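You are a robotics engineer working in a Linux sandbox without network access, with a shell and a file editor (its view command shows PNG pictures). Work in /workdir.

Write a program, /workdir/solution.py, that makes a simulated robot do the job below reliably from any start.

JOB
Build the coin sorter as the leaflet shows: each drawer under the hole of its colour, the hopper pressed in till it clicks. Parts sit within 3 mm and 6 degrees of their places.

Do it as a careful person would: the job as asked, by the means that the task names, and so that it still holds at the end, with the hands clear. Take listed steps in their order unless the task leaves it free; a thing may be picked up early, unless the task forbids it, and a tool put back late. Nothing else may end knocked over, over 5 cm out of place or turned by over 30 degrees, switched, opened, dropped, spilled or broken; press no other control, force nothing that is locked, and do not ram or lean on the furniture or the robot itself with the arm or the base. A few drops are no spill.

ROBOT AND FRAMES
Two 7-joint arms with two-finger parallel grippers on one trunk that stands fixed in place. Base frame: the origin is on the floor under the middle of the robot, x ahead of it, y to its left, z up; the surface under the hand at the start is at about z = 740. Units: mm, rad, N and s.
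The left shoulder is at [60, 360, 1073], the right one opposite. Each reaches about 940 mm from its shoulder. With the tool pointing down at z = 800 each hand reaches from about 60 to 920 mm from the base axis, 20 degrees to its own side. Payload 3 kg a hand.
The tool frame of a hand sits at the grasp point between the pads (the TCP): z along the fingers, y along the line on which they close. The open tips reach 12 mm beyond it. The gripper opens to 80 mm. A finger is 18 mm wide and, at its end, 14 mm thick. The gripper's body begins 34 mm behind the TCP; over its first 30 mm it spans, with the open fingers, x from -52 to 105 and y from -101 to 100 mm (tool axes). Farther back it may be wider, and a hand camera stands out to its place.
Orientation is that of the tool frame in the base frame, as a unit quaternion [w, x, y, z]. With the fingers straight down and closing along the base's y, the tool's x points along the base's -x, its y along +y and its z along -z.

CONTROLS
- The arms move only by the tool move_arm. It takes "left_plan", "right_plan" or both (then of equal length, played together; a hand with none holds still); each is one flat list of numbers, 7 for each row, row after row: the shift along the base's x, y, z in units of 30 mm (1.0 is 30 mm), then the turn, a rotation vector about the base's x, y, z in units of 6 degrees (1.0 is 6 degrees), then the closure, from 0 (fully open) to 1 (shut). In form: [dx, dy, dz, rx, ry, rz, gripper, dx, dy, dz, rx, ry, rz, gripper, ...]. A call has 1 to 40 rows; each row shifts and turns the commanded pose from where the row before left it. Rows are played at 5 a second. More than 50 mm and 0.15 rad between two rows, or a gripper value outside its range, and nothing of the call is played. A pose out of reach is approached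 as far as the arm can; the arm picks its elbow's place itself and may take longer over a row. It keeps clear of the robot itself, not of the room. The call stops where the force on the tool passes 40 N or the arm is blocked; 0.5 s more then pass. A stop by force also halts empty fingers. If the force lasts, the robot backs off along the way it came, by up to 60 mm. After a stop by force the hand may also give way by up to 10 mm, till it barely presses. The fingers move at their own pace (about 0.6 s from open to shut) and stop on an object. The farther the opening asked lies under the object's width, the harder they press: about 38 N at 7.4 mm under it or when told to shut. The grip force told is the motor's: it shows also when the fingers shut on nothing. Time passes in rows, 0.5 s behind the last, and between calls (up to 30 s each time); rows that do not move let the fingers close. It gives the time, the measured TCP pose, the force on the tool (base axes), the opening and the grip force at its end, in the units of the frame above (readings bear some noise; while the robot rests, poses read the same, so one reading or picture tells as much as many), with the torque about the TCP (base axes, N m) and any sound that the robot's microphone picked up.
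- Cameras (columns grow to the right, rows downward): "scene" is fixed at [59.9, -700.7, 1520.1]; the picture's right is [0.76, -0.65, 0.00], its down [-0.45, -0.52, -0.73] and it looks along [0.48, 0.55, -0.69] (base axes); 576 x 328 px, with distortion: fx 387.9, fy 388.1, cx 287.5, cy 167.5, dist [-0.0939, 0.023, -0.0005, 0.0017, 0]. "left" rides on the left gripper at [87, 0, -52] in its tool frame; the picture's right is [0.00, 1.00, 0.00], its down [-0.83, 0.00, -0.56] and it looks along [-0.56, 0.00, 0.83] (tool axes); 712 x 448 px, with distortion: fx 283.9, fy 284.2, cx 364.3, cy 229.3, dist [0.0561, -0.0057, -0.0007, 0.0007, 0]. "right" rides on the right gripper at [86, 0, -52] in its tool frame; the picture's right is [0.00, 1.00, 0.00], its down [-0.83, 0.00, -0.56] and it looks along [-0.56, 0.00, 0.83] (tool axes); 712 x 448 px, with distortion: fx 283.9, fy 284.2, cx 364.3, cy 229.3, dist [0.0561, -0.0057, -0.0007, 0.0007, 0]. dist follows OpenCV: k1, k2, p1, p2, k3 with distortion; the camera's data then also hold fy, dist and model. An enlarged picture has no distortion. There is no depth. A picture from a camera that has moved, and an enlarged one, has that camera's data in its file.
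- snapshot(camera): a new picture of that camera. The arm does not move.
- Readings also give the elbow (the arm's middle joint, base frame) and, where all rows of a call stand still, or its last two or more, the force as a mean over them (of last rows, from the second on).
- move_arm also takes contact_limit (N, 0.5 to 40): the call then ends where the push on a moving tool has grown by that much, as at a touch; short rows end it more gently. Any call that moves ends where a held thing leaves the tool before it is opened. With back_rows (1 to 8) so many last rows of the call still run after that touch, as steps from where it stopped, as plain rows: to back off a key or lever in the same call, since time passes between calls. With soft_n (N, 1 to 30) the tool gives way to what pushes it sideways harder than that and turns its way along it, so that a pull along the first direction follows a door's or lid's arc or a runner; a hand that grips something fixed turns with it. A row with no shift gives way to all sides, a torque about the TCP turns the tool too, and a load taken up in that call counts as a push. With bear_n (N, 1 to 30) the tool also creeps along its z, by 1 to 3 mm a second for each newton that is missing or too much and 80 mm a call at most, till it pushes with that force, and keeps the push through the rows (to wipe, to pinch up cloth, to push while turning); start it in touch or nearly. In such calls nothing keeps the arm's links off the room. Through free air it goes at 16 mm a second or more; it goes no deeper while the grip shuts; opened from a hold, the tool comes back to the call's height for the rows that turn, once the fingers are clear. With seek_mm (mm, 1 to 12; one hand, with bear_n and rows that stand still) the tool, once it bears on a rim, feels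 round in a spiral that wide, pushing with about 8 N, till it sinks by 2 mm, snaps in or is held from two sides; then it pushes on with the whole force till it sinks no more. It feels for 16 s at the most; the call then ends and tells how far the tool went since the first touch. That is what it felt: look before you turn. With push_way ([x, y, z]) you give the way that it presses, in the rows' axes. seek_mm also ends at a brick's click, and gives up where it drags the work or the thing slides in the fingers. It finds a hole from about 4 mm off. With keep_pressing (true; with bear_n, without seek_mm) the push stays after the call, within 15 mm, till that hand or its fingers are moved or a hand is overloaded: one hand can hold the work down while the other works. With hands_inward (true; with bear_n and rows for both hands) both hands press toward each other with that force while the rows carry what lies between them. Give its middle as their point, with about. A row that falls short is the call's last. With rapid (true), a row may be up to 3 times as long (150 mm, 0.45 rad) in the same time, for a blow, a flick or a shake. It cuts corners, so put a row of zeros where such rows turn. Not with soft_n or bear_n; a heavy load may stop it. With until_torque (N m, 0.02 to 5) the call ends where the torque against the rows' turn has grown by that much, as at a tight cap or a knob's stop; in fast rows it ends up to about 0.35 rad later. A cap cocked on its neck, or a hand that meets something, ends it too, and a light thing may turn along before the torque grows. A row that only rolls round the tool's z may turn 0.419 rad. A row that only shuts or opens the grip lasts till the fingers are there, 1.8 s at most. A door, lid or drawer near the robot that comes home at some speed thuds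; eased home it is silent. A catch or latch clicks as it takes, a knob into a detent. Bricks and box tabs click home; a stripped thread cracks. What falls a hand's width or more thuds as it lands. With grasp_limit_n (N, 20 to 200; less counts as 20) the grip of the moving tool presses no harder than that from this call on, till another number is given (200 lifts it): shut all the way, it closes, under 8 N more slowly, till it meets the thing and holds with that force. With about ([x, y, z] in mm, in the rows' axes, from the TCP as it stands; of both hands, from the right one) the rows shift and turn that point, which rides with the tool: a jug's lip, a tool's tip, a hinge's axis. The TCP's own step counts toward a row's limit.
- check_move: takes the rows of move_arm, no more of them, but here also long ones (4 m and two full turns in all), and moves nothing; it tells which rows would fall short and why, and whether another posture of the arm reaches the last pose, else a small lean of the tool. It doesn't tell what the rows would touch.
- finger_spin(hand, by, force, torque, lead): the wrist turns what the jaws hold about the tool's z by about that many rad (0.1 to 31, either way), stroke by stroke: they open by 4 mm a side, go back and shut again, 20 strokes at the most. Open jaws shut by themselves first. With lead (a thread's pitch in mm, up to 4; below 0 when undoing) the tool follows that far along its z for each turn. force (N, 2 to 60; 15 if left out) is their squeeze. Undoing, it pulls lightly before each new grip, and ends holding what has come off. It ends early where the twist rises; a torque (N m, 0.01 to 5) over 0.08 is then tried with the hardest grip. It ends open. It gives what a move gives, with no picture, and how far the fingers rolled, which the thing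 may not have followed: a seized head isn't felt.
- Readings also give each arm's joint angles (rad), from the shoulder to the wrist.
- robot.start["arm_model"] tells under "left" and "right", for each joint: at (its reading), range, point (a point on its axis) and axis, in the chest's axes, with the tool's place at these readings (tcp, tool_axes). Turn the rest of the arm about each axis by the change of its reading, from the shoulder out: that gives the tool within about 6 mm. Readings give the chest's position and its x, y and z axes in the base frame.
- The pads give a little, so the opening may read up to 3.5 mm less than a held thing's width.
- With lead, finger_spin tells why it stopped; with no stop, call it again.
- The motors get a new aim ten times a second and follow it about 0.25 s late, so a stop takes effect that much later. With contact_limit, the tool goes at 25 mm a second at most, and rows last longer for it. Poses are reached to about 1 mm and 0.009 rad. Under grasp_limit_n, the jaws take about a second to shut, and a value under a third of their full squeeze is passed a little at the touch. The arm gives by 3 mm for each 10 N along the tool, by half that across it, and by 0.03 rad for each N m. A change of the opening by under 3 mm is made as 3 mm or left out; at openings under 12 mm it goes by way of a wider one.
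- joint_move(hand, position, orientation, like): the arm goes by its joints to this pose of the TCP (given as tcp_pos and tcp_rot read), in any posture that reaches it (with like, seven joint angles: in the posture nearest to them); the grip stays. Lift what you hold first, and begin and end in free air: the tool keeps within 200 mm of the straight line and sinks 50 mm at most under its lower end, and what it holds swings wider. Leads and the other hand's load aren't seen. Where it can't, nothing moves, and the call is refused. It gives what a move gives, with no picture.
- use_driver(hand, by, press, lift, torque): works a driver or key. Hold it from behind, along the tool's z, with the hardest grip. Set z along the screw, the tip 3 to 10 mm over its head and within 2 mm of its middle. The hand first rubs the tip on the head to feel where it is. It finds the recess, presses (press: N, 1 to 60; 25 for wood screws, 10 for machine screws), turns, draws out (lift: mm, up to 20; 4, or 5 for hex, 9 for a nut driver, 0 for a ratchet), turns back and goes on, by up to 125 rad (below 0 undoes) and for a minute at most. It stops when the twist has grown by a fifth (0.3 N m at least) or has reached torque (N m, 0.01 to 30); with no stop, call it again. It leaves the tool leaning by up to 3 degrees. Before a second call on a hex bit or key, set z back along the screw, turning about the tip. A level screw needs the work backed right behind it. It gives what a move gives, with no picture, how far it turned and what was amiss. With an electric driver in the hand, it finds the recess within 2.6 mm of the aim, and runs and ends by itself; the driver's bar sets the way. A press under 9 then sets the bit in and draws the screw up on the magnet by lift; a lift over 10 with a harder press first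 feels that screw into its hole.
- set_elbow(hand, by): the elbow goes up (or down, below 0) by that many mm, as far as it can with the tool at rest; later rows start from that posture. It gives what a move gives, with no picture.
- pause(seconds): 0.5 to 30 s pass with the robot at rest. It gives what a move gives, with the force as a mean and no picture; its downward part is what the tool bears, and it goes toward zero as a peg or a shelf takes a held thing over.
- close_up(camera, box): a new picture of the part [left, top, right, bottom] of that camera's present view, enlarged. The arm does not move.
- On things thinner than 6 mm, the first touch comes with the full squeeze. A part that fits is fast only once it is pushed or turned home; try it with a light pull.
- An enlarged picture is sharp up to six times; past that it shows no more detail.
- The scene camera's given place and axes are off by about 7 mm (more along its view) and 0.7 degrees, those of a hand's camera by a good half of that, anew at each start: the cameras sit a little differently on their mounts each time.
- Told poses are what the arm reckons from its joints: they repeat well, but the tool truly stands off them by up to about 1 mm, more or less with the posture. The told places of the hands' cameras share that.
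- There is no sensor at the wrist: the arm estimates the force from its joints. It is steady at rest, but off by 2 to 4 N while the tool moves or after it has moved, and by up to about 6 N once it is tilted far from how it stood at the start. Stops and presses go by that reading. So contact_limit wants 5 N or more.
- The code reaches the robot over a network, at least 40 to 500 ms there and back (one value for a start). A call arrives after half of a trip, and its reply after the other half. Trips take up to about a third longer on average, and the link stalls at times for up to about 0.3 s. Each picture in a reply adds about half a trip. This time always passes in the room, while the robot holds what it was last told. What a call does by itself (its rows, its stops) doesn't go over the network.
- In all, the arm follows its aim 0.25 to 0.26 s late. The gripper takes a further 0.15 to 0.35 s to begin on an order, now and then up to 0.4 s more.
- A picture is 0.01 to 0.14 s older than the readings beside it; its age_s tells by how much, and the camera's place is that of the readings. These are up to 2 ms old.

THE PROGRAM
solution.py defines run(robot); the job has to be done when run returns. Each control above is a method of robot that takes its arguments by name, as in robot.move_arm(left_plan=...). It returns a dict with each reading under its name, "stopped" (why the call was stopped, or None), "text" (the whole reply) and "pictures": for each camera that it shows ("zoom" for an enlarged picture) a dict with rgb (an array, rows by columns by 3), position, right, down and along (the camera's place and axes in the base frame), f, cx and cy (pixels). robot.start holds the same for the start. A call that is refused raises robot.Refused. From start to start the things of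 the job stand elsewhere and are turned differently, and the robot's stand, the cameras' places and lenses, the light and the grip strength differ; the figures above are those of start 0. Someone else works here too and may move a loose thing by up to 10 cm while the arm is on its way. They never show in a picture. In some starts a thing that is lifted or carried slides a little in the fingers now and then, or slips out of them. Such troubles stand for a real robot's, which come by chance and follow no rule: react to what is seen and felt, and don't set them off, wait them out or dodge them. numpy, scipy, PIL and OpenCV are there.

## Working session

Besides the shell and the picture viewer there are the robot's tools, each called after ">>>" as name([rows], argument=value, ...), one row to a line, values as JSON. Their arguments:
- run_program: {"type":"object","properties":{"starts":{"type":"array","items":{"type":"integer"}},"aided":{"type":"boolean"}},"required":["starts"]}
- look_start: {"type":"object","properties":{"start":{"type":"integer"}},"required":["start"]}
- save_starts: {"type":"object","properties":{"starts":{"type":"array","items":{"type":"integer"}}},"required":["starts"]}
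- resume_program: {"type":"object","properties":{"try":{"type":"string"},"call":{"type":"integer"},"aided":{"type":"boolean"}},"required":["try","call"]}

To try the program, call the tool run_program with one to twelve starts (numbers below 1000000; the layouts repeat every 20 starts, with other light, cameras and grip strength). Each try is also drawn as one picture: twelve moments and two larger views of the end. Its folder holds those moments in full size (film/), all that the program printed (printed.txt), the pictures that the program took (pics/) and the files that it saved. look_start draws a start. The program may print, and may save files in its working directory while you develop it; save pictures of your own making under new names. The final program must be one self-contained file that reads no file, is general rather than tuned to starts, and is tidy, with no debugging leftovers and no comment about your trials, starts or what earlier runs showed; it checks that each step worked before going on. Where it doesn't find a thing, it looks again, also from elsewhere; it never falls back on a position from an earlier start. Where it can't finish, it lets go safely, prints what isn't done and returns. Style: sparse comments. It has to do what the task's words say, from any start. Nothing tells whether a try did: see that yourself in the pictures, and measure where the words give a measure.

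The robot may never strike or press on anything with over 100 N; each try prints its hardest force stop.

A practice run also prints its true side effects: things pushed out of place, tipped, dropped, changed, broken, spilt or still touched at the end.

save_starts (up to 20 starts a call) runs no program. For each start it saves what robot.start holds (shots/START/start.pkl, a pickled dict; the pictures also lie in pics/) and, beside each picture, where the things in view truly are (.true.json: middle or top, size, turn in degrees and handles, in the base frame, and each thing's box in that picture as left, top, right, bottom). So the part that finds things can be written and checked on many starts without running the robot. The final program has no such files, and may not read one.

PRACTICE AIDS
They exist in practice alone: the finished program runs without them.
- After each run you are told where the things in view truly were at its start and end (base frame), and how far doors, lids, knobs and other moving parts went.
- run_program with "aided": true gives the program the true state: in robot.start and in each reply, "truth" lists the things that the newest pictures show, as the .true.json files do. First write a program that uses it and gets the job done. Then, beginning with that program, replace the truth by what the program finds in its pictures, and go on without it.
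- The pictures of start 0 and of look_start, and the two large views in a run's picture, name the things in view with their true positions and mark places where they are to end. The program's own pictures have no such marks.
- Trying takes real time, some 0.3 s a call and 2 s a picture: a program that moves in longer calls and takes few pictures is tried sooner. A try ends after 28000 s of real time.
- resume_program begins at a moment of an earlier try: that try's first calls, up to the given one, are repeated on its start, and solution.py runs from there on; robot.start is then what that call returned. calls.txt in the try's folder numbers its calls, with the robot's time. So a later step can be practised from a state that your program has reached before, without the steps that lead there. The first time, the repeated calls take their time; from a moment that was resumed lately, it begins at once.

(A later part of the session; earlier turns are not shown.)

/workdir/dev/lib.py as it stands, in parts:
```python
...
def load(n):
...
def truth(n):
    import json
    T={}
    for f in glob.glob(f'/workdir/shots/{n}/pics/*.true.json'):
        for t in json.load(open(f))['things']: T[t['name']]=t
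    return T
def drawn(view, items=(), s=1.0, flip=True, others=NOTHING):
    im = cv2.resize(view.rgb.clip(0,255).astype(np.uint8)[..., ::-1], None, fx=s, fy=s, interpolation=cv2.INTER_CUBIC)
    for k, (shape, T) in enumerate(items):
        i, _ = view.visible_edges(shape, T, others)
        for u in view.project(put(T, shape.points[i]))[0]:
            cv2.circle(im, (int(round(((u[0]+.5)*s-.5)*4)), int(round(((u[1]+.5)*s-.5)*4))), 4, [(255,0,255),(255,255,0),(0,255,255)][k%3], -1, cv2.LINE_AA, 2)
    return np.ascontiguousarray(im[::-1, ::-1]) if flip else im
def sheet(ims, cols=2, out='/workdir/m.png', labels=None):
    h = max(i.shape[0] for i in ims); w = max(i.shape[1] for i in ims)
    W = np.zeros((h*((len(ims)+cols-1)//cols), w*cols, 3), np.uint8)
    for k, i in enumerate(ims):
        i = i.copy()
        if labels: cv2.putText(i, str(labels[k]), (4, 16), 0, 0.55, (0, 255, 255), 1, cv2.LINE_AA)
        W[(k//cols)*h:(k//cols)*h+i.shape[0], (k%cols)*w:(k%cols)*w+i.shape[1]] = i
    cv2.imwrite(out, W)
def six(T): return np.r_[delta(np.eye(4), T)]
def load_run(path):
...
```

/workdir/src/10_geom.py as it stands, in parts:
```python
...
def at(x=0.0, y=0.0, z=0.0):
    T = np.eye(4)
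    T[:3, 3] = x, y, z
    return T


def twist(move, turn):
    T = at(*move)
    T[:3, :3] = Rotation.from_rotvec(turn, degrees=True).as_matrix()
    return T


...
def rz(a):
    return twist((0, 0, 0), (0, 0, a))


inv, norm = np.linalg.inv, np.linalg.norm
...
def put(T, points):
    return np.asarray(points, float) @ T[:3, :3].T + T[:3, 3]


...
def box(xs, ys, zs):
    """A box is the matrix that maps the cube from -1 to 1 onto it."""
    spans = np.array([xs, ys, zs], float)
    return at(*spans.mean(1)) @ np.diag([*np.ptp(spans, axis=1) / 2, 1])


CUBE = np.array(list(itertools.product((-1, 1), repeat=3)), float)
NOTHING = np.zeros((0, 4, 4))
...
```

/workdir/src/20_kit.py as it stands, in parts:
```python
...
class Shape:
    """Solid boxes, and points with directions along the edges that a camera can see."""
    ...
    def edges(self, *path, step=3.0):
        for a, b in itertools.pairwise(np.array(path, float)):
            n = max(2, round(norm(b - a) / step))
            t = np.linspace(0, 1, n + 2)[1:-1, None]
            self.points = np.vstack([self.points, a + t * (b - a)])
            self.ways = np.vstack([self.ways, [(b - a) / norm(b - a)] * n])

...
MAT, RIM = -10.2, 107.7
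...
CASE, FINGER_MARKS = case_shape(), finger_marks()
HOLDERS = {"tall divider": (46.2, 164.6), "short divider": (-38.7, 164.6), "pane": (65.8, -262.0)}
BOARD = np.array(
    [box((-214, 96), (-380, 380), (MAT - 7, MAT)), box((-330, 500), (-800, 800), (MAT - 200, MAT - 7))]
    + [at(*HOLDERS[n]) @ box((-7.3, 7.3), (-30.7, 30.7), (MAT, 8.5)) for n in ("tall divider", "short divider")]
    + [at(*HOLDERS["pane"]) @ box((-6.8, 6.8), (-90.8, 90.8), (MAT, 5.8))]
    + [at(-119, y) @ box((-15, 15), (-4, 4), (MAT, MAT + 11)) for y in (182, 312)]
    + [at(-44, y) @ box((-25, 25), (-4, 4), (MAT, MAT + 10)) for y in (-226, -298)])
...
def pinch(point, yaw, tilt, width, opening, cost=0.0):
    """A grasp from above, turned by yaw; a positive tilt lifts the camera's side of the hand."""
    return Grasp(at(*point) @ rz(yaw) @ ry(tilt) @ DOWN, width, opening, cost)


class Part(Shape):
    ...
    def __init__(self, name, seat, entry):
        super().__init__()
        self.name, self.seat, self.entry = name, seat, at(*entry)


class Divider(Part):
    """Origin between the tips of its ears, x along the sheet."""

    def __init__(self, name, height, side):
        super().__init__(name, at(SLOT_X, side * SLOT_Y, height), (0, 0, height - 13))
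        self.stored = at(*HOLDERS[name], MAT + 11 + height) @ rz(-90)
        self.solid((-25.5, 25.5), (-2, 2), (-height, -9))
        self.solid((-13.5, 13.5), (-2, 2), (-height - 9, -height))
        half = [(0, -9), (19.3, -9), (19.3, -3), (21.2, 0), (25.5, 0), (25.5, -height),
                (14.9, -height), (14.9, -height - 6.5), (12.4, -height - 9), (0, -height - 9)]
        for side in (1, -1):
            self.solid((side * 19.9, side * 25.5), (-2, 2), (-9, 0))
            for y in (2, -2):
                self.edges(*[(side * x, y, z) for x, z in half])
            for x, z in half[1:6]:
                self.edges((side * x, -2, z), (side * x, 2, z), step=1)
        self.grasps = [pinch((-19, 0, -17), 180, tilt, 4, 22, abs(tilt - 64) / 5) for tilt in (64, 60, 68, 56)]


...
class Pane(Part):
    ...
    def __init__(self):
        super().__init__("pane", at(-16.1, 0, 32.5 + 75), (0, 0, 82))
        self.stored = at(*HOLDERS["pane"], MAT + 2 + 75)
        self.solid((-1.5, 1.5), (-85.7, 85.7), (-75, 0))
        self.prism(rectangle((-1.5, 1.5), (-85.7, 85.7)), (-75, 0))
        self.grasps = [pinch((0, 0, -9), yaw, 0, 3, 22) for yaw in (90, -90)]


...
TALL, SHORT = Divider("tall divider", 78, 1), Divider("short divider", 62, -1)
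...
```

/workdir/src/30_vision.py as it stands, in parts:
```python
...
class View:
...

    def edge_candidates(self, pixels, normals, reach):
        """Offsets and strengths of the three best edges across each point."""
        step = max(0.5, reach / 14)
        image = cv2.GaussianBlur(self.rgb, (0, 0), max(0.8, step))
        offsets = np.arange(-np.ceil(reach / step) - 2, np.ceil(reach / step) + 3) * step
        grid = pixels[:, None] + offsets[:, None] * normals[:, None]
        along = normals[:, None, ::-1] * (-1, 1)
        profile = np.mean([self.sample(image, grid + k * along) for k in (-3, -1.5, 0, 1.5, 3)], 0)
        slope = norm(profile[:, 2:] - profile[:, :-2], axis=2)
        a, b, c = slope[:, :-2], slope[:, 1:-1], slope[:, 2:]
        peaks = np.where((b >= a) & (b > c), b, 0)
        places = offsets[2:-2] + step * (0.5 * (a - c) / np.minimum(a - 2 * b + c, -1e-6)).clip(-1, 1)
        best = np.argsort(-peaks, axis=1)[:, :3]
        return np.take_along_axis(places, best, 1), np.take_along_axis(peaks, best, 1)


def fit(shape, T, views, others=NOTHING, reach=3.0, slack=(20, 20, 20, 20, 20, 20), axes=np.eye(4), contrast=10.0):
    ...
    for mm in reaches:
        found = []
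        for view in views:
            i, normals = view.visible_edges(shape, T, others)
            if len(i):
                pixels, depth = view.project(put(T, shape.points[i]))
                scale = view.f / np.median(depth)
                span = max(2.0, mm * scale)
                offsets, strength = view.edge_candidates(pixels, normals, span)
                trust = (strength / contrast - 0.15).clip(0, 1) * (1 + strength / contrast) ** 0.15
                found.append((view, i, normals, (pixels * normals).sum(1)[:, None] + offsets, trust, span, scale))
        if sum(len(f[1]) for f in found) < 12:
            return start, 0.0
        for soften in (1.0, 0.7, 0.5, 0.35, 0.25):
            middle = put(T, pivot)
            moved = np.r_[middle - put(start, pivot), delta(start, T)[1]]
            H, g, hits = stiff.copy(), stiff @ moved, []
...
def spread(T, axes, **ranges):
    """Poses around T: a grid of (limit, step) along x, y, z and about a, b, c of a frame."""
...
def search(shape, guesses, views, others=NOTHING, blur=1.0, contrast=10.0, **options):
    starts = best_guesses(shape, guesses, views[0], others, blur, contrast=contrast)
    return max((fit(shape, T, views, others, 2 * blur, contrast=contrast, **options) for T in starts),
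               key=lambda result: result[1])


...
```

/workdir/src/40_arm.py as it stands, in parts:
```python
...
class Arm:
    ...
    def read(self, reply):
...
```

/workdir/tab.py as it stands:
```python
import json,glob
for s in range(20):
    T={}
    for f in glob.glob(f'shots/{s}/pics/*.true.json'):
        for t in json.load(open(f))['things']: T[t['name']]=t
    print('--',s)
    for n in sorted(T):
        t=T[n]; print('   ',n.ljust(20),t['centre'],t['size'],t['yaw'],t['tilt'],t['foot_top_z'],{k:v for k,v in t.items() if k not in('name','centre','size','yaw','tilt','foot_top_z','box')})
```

View /workdir/m.png

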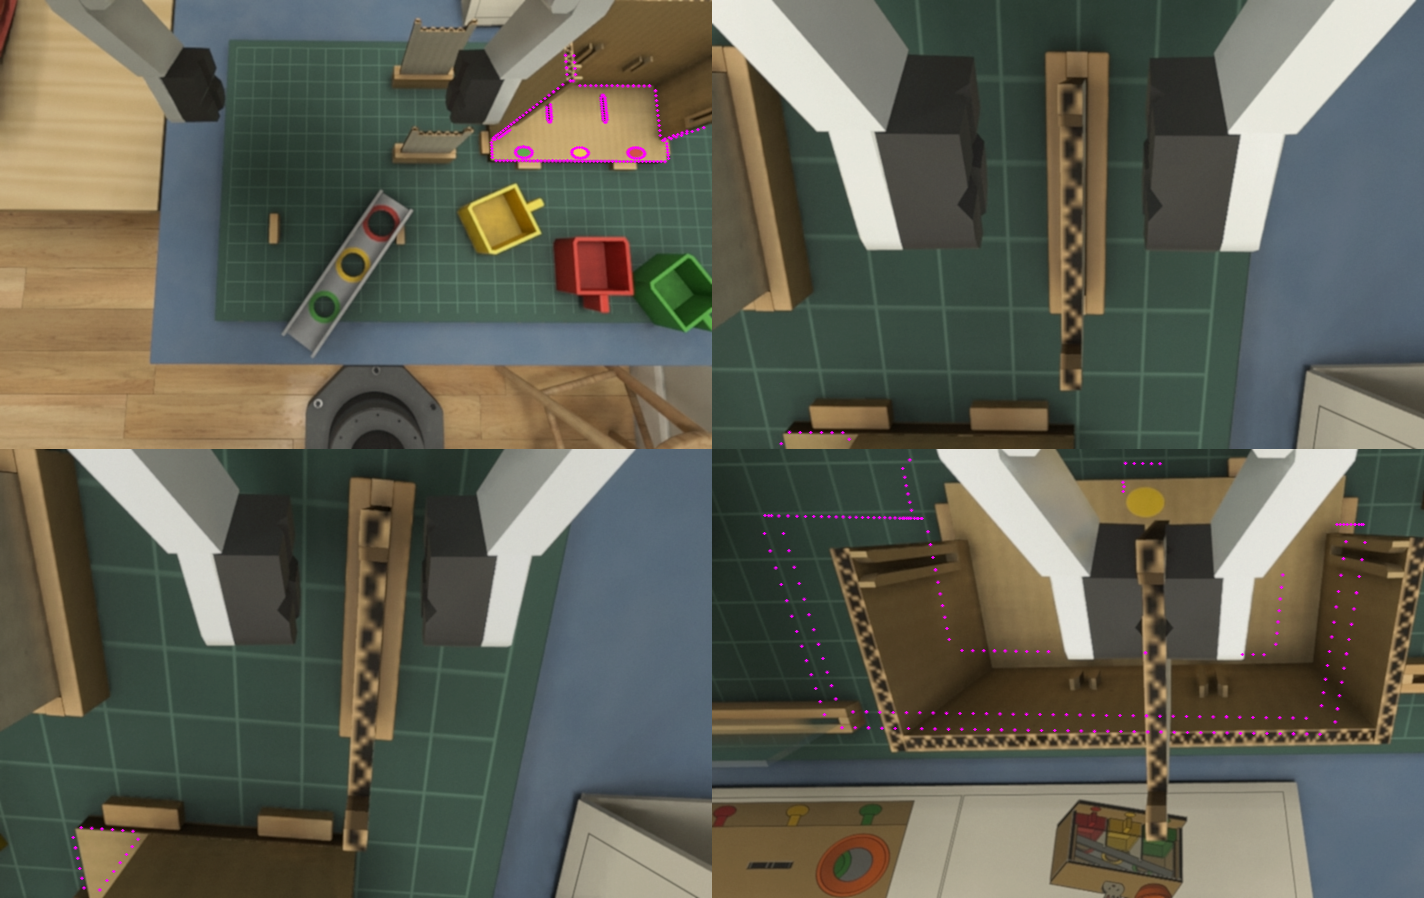

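```bash
cd /workdir; cat > /tmp/a.py <<'E'
exec(open('/workdir/dev/lib.py').read())
log,V=load_run('/workdir/runs/015_start7')
ims=[]
for f in log['fits'][-3:-1]:
    print(six(f['start']),six(f['T']),f['a'][:2])
    v=V[f['views'][0][0]]
    ims+= [drawn(v,[(TALL,f['start'])],1.3)[100:,200:750], drawn(v,[(TALL,f['T'])],1.3)[100:,200:750]]
sheet(ims)
print(truth(7)['tall divider'] if 'tall divider' in truth(7) else list(truth(7)))
E
python3 /tmp/a.py; python3 tab.py | sed -n 1,400p | grep -n -i "divider" | head -40
```

```text
[792.23  17.69 836.17   0.     0.   -89.5 ] [792.17  16.72 836.21  -0.35   0.42 -85.95] (4.0, (2, 2, 0.7, 0.4, 0.4, 2))
[792.17  16.72 836.21  -0.35   0.42 -85.95] [792.37  16.72 836.12  -0.27   0.38 -85.57] (2.5, (2, 2, 0.7, 0.4, 0.4, 2))
{'name': 'tall divider', 'centre': [793.0, 16.0, 792.0], 'size': [51.0, 4.0, 87.0], 'yaw': -90.0, 'tilt': 0, 'foot_top_z': [749.0, 836.0], 'box': [264, 220, 313, 253]}
7:    short divider        [558.0, 16.0, 784.0] [51.0, 4.0, 71.0] -90.0 0 [749.0, 820.0] {}
12:    tall divider         [643.0, 16.0, 792.0] [51.0, 4.0, 87.0] -90.0 0 [749.0, 836.0] {}
20:    short divider        [708.0, 116.0, 784.0] [51.0, 4.0, 71.0] -90.0 0 [749.0, 820.0] {}
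24:    tall divider         [793.0, 116.0, 792.0] [51.0, 4.0, 87.0] -90.0 0 [749.0, 836.0] {}
32:    short divider        [608.0, 116.0, 784.0] [51.0, 4.0, 71.0] -90.0 0 [749.0, 820.0] {}
36:    tall divider         [693.0, 116.0, 792.0] [51.0, 4.0, 87.0] -90.0 0 [749.0, 836.0] {}
44:    short divider        [658.0, 116.0, 784.0] [51.0, 4.0, 71.0] -90.0 0 [749.0, 820.0] {}
48:    tall divider         [743.0, 116.0, 792.0] [51.0, 4.0, 87.0] -90.0 0 [749.0, 836.0] {}
56:    short divider        [608.0, 66.0, 784.0] [51.0, 4.0, 71.0] -90.0 0 [749.0, 820.0] {}
60:    tall divider         [693.0, 66.0, 792.0] [51.0, 4.0, 87.0] -90.0 0 [749.0, 836.0] {}
68:    short divider        [508.0, 66.0, 784.0] [51.0, 4.0, 71.0] -90.0 0 [749.0, 820.0] {}
73:    tall divider         [593.0, 66.0, 792.0] [51.0, 4.0, 87.0] -90.0 0 [749.0, 836.0] {}
81:    short divider        [708.0, 66.0, 784.0] [51.0, 4.0, 71.0] -90.0 0 [749.0, 820.0] {}
85:    tall divider         [793.0, 66.0, 792.0] [51.0, 4.0, 87.0] -90.0 0 [749.0, 836.0] {}
93:    short divider        [708.0, 16.0, 784.0] [51.0, 4.0, 71.0] -90.0 0 [749.0, 820.0] {}
97:    tall divider         [793.0, 16.0, 792.0] [51.0, 4.0, 87.0] -90.0 0 [749.0, 836.0] {}
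105:    short divider        [608.0, 166.0, 784.0] [51.0, 4.0, 71.0] -90.0 0 [749.0, 820.0] {}
110:    tall divider         [693.0, 166.0, 792.0] [51.0, 4.0, 87.0] -90.0 0 [749.0, 836.0] {}
118:    short divider        [508.0, 116.0, 784.0] [51.0, 4.0, 71.0] -90.0 0 [749.0, 820.0] {}
123:    tall divider         [593.0, 116.0, 792.0] [51.0, 4.0, 87.0] -90.0 0 [749.0, 836.0] {}
131:    short divider        [658.0, 116.0, 784.0] [51.0, 4.0, 71.0] -90.0 0 [749.0, 820.0] {}
135:    tall divider         [743.0, 116.0, 792.0] [51.0, 4.0, 87.0] -90.0 0 [749.0, 836.0] {}
143:    short divider        [608.0, 166.0, 784.0] [51.0, 4.0, 71.0] -90.0 0 [749.0, 820.0] {}
147:    tall divider         [693.0, 166.0, 792.0] [51.0, 4.0, 87.0] -90.0 0 [749.0, 836.0] {}
155:    short divider        [508.0, 66.0, 784.0] [51.0, 4.0, 71.0] -90.0 0 [749.0, 820.0] {}
160:    tall divider         [593.0, 66.0, 792.0] [51.0, 4.0, 87.0] -90.0 0 [749.0, 836.0] {}
168:    short divider        [608.0, 16.0, 784.0] [51.0, 4.0, 71.0] -90.0 0 [749.0, 820.0] {}
172:    tall divider         [693.0, 16.0, 792.0] [51.0, 4.0, 87.0] -90.0 0 [749.0, 836.0] {}
180:    short divider        [608.0, 116.0, 784.0] [51.0, 4.0, 71.0] -90.0 0 [749.0, 820.0] {}
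185:    tall divider         [693.0, 116.0, 792.0] [51.0, 4.0, 87.0] -90.0 0 [749.0, 836.0] {}
193:    short divider        [608.0, 16.0, 784.0] [51.0, 4.0, 71.0] -90.0 0 [749.0, 820.0] {}
197:    tall divider         [693.0, 16.0, 792.0] [51.0, 4.0, 87.0] -90.0 0 [749.0, 836.0] {}
205:    short divider        [558.0, 16.0, 784.0] [51.0, 4.0, 71.0] -90.0 0 [749.0, 820.0] {}
209:    tall divider         [643.0, 16.0, 792.0] [51.0, 4.0, 87.0] -90.0 0 [749.0, 836.0] {}
217:    short divider        [708.0, 66.0, 784.0] [51.0, 4.0, 71.0] -90.0 0 [749.0, 820.0] {}
221:    tall divider         [793.0, 66.0, 792.0] [51.0, 4.0, 87.0] -90.0 0 [749.0, 836.0] {}
229:    short divider        [558.0, 166.0, 784.0] [51.0, 4.0, 71.0] -90.0 0 [749.0, 820.0] {}
234:    tall divider         [643.0, 166.0, 792.0] [51.0, 4.0, 87.0] -90.0 0 [749.0, 836.0] {}
242:    short divider        [658.0, 166.0, 784.0] [51.0, 4.0, 71.0] -90.0 0 [749.0, 820.0] {}
245:    tall divider         [743.0, 166.0, 792.0] [51.0, 4.0, 87.0] -90.0 0 [749.0, 836.0] {}
```

View /workdir/m.png

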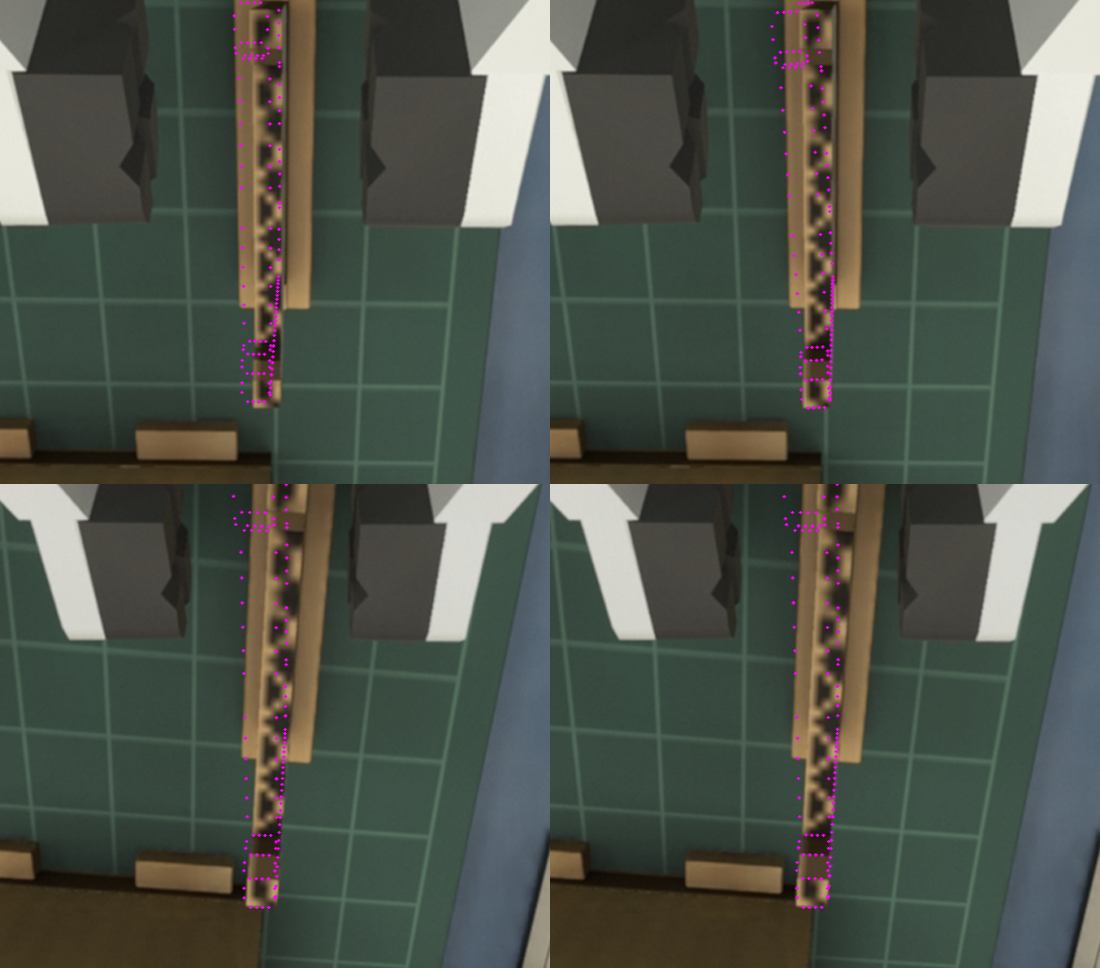

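```bash
cd /workdir; cat > /tmp/a.py <<'E'
exec(open('/workdir/dev/lib.py').read())
log,V=load_run('/workdir/runs/015_start2')
for k,v in enumerate(V): print(k,v.arm,v.time,v.tool[:3,3], v.f)
d=load(2); print([(s['tag'],s['arm']) for s in d['shots']], d.keys())
sheet([drawn(v) for v in V[14:]][:12],3)
E
python3 /tmp/a.py; python3 -c "
import cv2; i=cv2.imread('/workdir/m.png'); cv2.imwrite('/workdir/m.png',cv2.resize(i,None,fx=.75,fy=.75,interpolation=cv2.INTER_AREA))"
```

```text
0 right 5.9 [ 549.2 -243.5 1039.4] 355.7
1 right 9.9 [ 570.6  -60.  1084.7] 293.7
2 right 13.3 [ 621.9  -52.9 1042.7] 811.1
3 right 17.3 [555.8 -48.3 951.3] 598.1
4 right 22.6 [ 628.5  -98.8 1009.2] 466.6
5 right 28.7 [604.1 -47.8 971.1] 639.4
6 right 34.5 [ 562.1 -278.4  969.6] 293.7
7 right 44.5 [561.3 -49.1 969. ] 293.7
8 left 54.0 [ 379.8  469.7 1140.3] 354.8
9 left 60.1 [ 622.9  -47.6 1044.8] 806.2
10 left 64.0 [555.2 -48.8 951.3] 590.2
11 left 69.1 [ 628.1    1.1 1010. ] 460.2
12 left 75.2 [604.2 -48.2 971.8] 624.2
13 left 81.1 [562.5 200.9 970.1] 293.7
14 left 89.1 [692.8 135.  870.9] 736.6
15 left 94.9 [693.4 133.9 821.2] 558.6
16 left 115.8 [633.  -19.2 950.8] 523.3
17 right 117.8 [ 672.  -165.2 1033.7] 409.9
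18 left 128.2 [636.9 -18.6 885. ] 352.6
19 right 130.1 [ 672.  -165.2 1033.7] 510.3
20 left 136.6 [638.7 -19.8 885.7] 349.7
21 right 138.6 [ 672.  -165.2 1033.7] 510.3
22 left 158.2 [641.  -19.8 819.2] 293.7
23 right 160.2 [ 672.  -165.2 1033.7] 510.3
24 left 180.1 [609.1 134.6 855.3] 736.9
25 left 193.4 [608.6 134.2 805.5] 564.5
26 left 213.4 [633.  -78.1 934.8] 475.8
27 right 215.3 [ 672.  -224.7 1034.3] 537.9
28 left 222.0 [634.3 -79.4 935.5] 475.8
29 right 224.0 [ 672.1 -224.5 1034.3] 537.9
30 left 234.8 [638.4 -79.3 854.1] 309.5
31 right 236.7 [ 672.1 -224.5 1034.3] 597.7
32 left 255.9 [641.3 -79.  804.2] 293.7
33 right 257.8 [ 672.  -224.5 1034.3] 597.7
[('find', 'right'), ('cal', 'right'), ('cal', 'right'), ('cal', 'right'), ('cal', 'right'), ('cal', 'right'), ('cal', 'right'), ('survey', 'right'), ('survey', 'right'), ('survey', 'right'), ('survey', 'right'), ('survey', 'right'), ('survey', 'right'), ('survey', 'right'), ('finger', 'right'), ('cal', 'left'), ('cal', 'left'), ('cal', 'left'), ('cal', 'left'), ('cal', 'left'), ('cal', 'left'), ('survey', 'left'), ('survey', 'left'), ('finger', 'left')] dict_keys(['case', 'mount', 'truth', 'shots'])
```

View /workdir/m.png

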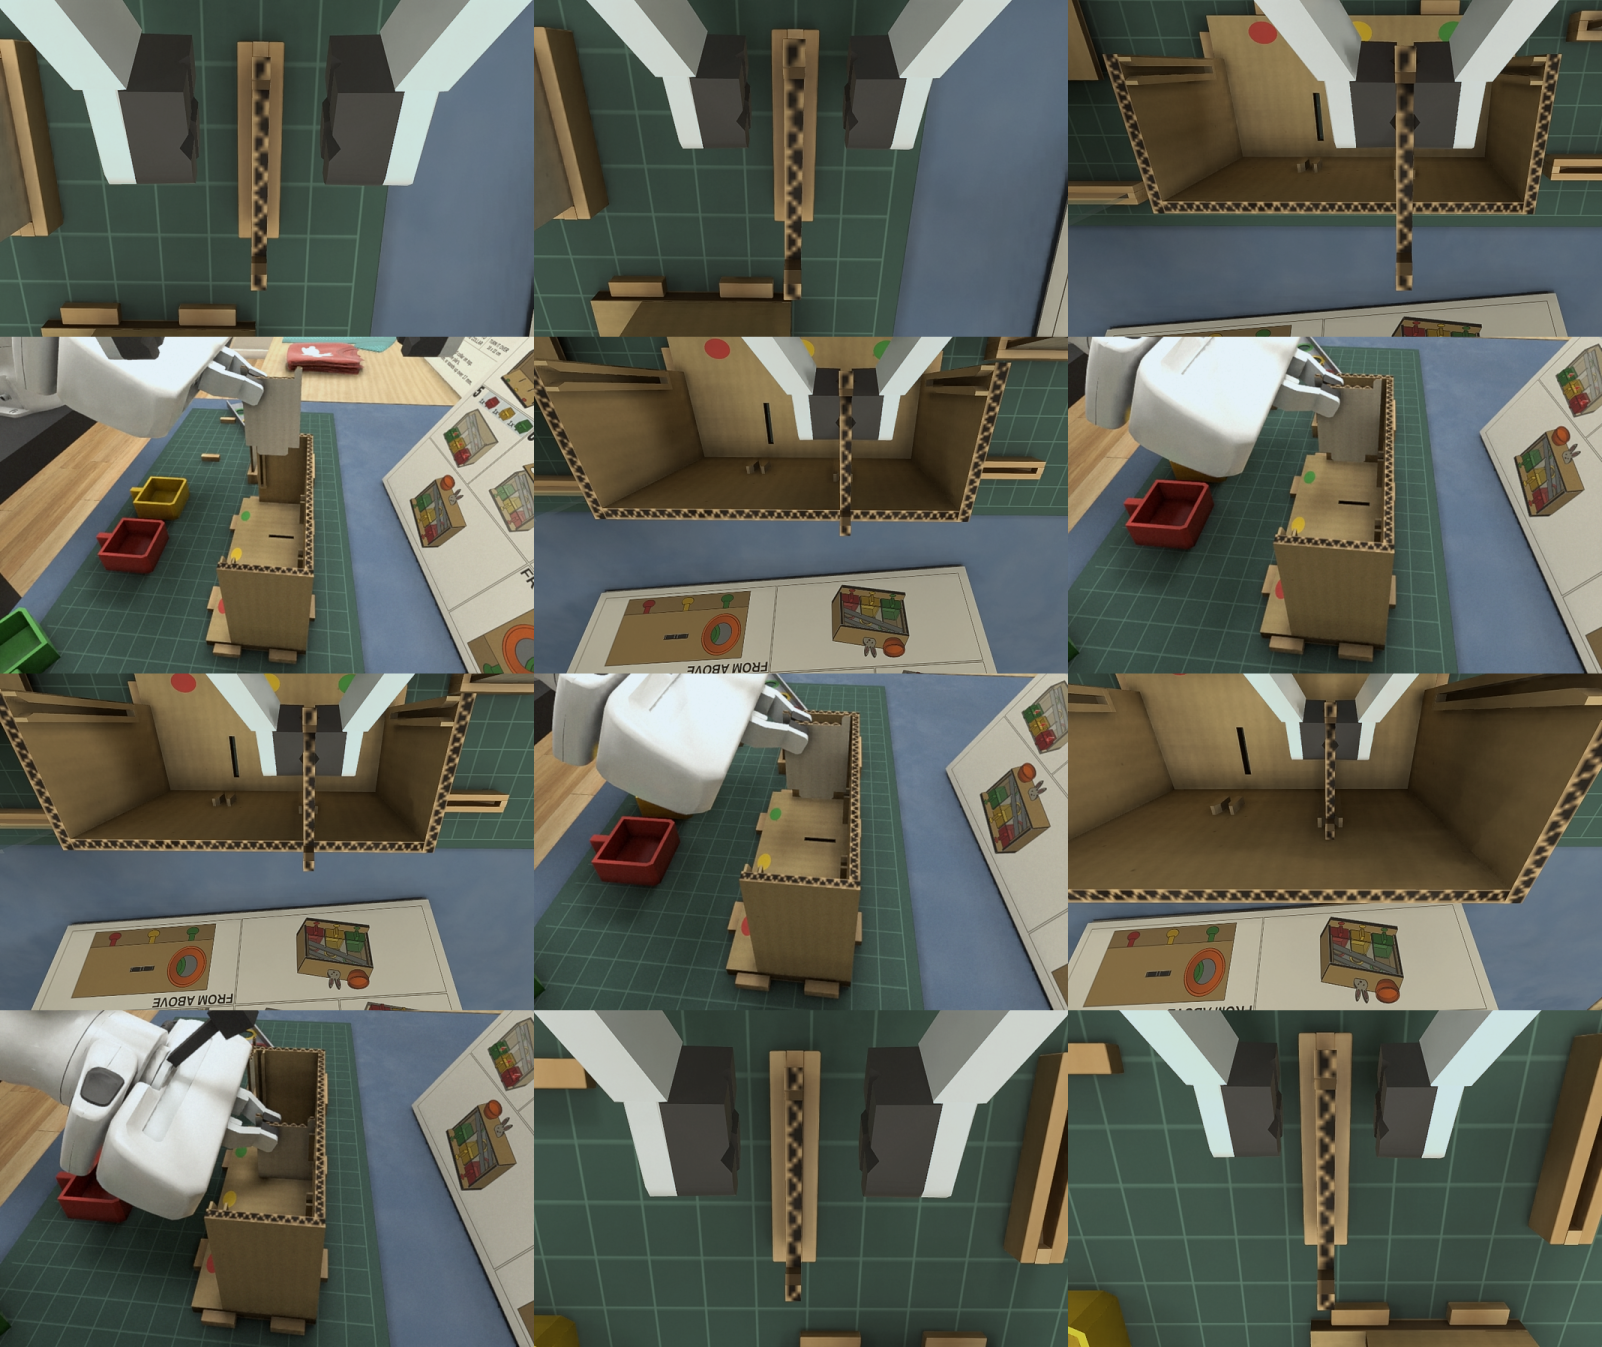

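```bash
cd /workdir; python3 - <<'E'
import re
p='src/30_vision.py'; s=open(p).read()
s=s.replace('''    def edge_candidates(self, pixels, normals, reach):
        """Offsets and strengths of the three best edges across each point."""''','''    def edge_candidates(self, pixels, normals, reach, length=3.0):
        """Offsets and strengths of the three best edges across each point, averaged along the edge."""''')
s=s.replace("for k in (-3, -1.5, 0, 1.5, 3)], 0)","for k in np.linspace(-length, length, 7)], 0)")
s=s.replace("view.edge_candidates(pixels, normals, span)","view.edge_candidates(pixels, normals, span, max(3.0, 2 * scale))")
open(p,'w').write(s)
p='src/20_kit.py'; s=open(p).read()
s=s.replace('''        self.name, self.seat, self.entry = name, seat, at(*entry)
''','''        self.name, self.seat, self.entry = name, seat, at(*entry)

    def keep_in_holder(self, pose, holder):
        """The part starts in a holder of the board; stand is the shape of the two together."""
        self.stored, self.stand = pose, Shape()
        self.stand.boxes = np.vstack([self.boxes, [inv(pose) @ holder]])
        self.stand.points, self.stand.ways = self.points, self.ways
        self.stand.edges(*put(inv(pose) @ holder, CUBE[[1, 3, 7, 5, 1]]), step=1.5)
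''')
s=s.replace('''HOLDERS = {"tall divider": (46.2, 164.6), "short divider": (-38.7, 164.6), "pane": (65.8, -262.0)}
BOARD = np.array(
    [box((-214, 96), (-380, 380), (MAT - 7, MAT)), box((-330, 500), (-800, 800), (MAT - 200, MAT - 7))]
    + [at(*HOLDERS[n]) @ box((-7.3, 7.3), (-30.7, 30.7), (MAT, 8.5)) for n in ("tall divider", "short divider")]
    + [at(*HOLDERS["pane"]) @ box((-6.8, 6.8), (-90.8, 90.8), (MAT, 5.8))]
''','''HOLDERS = {"tall divider": at(46.2, 164.6) @ box((-7.3, 7.3), (-30.7, 30.7), (MAT, 8.5)),
           "short divider": at(-38.7, 164.6) @ box((-7.3, 7.3), (-30.7, 30.7), (MAT, 8.5)),
           "pane": at(65.8, -262.0) @ box((-6.8, 6.8), (-90.8, 90.8), (MAT, 5.8))}
BOARD = np.array(
    [box((-214, 96), (-380, 380), (MAT - 7, MAT)), box((-330, 500), (-800, 800), (MAT - 200, MAT - 7))]
    + list(HOLDERS.values())
''')
s=s.replace('''        self.stored = at(*HOLDERS[name], MAT + 11 + height) @ rz(-90)
''','')
s=s.replace('''            for x, z in half[1:6]:
                self.edges((side * x, -2, z), (side * x, 2, z), step=1)
''','''            self.edges((side * 25.5, -2, 0), (side * 25.5, 2, 0), step=1)
        self.keep_in_holder(at(*HOLDERS[name][:2, 3], MAT + 11 + height) @ rz(-90), HOLDERS[name])
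''')
s=s.replace('''        self.stored = at(*HOLDERS["pane"], MAT + 2 + 75)
''','')
s=s.replace('''        self.grasps = [pinch((0, 0, -9), yaw, 0, 3, 22)''','''        self.keep_in_holder(at(*HOLDERS["pane"][:2, 3], MAT + 2 + 75), HOLDERS["pane"])
        self.grasps = [pinch((0, 0, -9), yaw, 0, 3, 22)''')
open(p,'w').write(s)
E
cat > /tmp/a.py <<'E'
exec(open('/workdir/dev/lib.py').read())
rng=np.random.default_rng(0); ims=[]
for run,ks in (('015_start7',[(14,TALL),(15,TALL)]),('015_start2',[(14,TALL),(15,TALL),(24,SHORT),(25,SHORT)])):
    log,V=load_run('/workdir/runs/'+run)
    for k,part in ks:
        v=V[k]; f=[f for f in log['fits'] if f['name']==part.name and f['views'][0][0]==(k if k%2==0 else k-1)][0]
        T0=f['start']; out=[]
        for j in range(8):
            T=T0@twist(rng.uniform(-2.5,2.5,3)*(1,1,.3),rng.uniform(-1,1,3)*(.2,.2,.8))
            T,s=search(part.stand,spread(T,T,x=(4,1),y=(4,.5)),[v],NOTHING,0.7,slack=(2,2,.7,.3,.3,.5),axes=T)
            out.append(np.r_[six(inv(T0)@T),s])
        out=np.array(out); print(run,k,out.mean(0),out.std(0))
        ims.append(drawn(v,[(part.stand,T)],1.3)[:,330:620])
sheet(ims,6)
E
python3 /tmp/a.py
```

```text
015_start7 14 [ 0.69  1.67  0.81 -0.24  0.09 -0.25  0.93] [0.02 0.01 0.18 0.01 0.01 0.02 0.  ]
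015_start7 15 [ 0.62  1.81  0.6  -0.26 -0.02 -0.2   0.98] [0.22 0.01 0.26 0.01 0.16 0.03 0.01]
015_start2 14 [ 1.03 -0.33  0.58  0.01 -0.01 -0.06  0.99] [0.03 0.   0.13 0.   0.02 0.02 0.  ]
015_start2 15 [ 0.98 -0.08  0.37  0.03  0.03 -0.03  0.99] [0.02 0.01 0.07 0.01 0.02 0.02 0.  ]
015_start2 24 [ 0.94 -0.07  0.62  0.03  0.03 -0.    0.97] [0.02 0.01 0.15 0.01 0.02 0.03 0.01]
015_start2 25 [ 1.   -0.13  0.55  0.03  0.02 -0.02  0.99] [0.01 0.01 0.14 0.01 0.02 0.03 0.  ]
```

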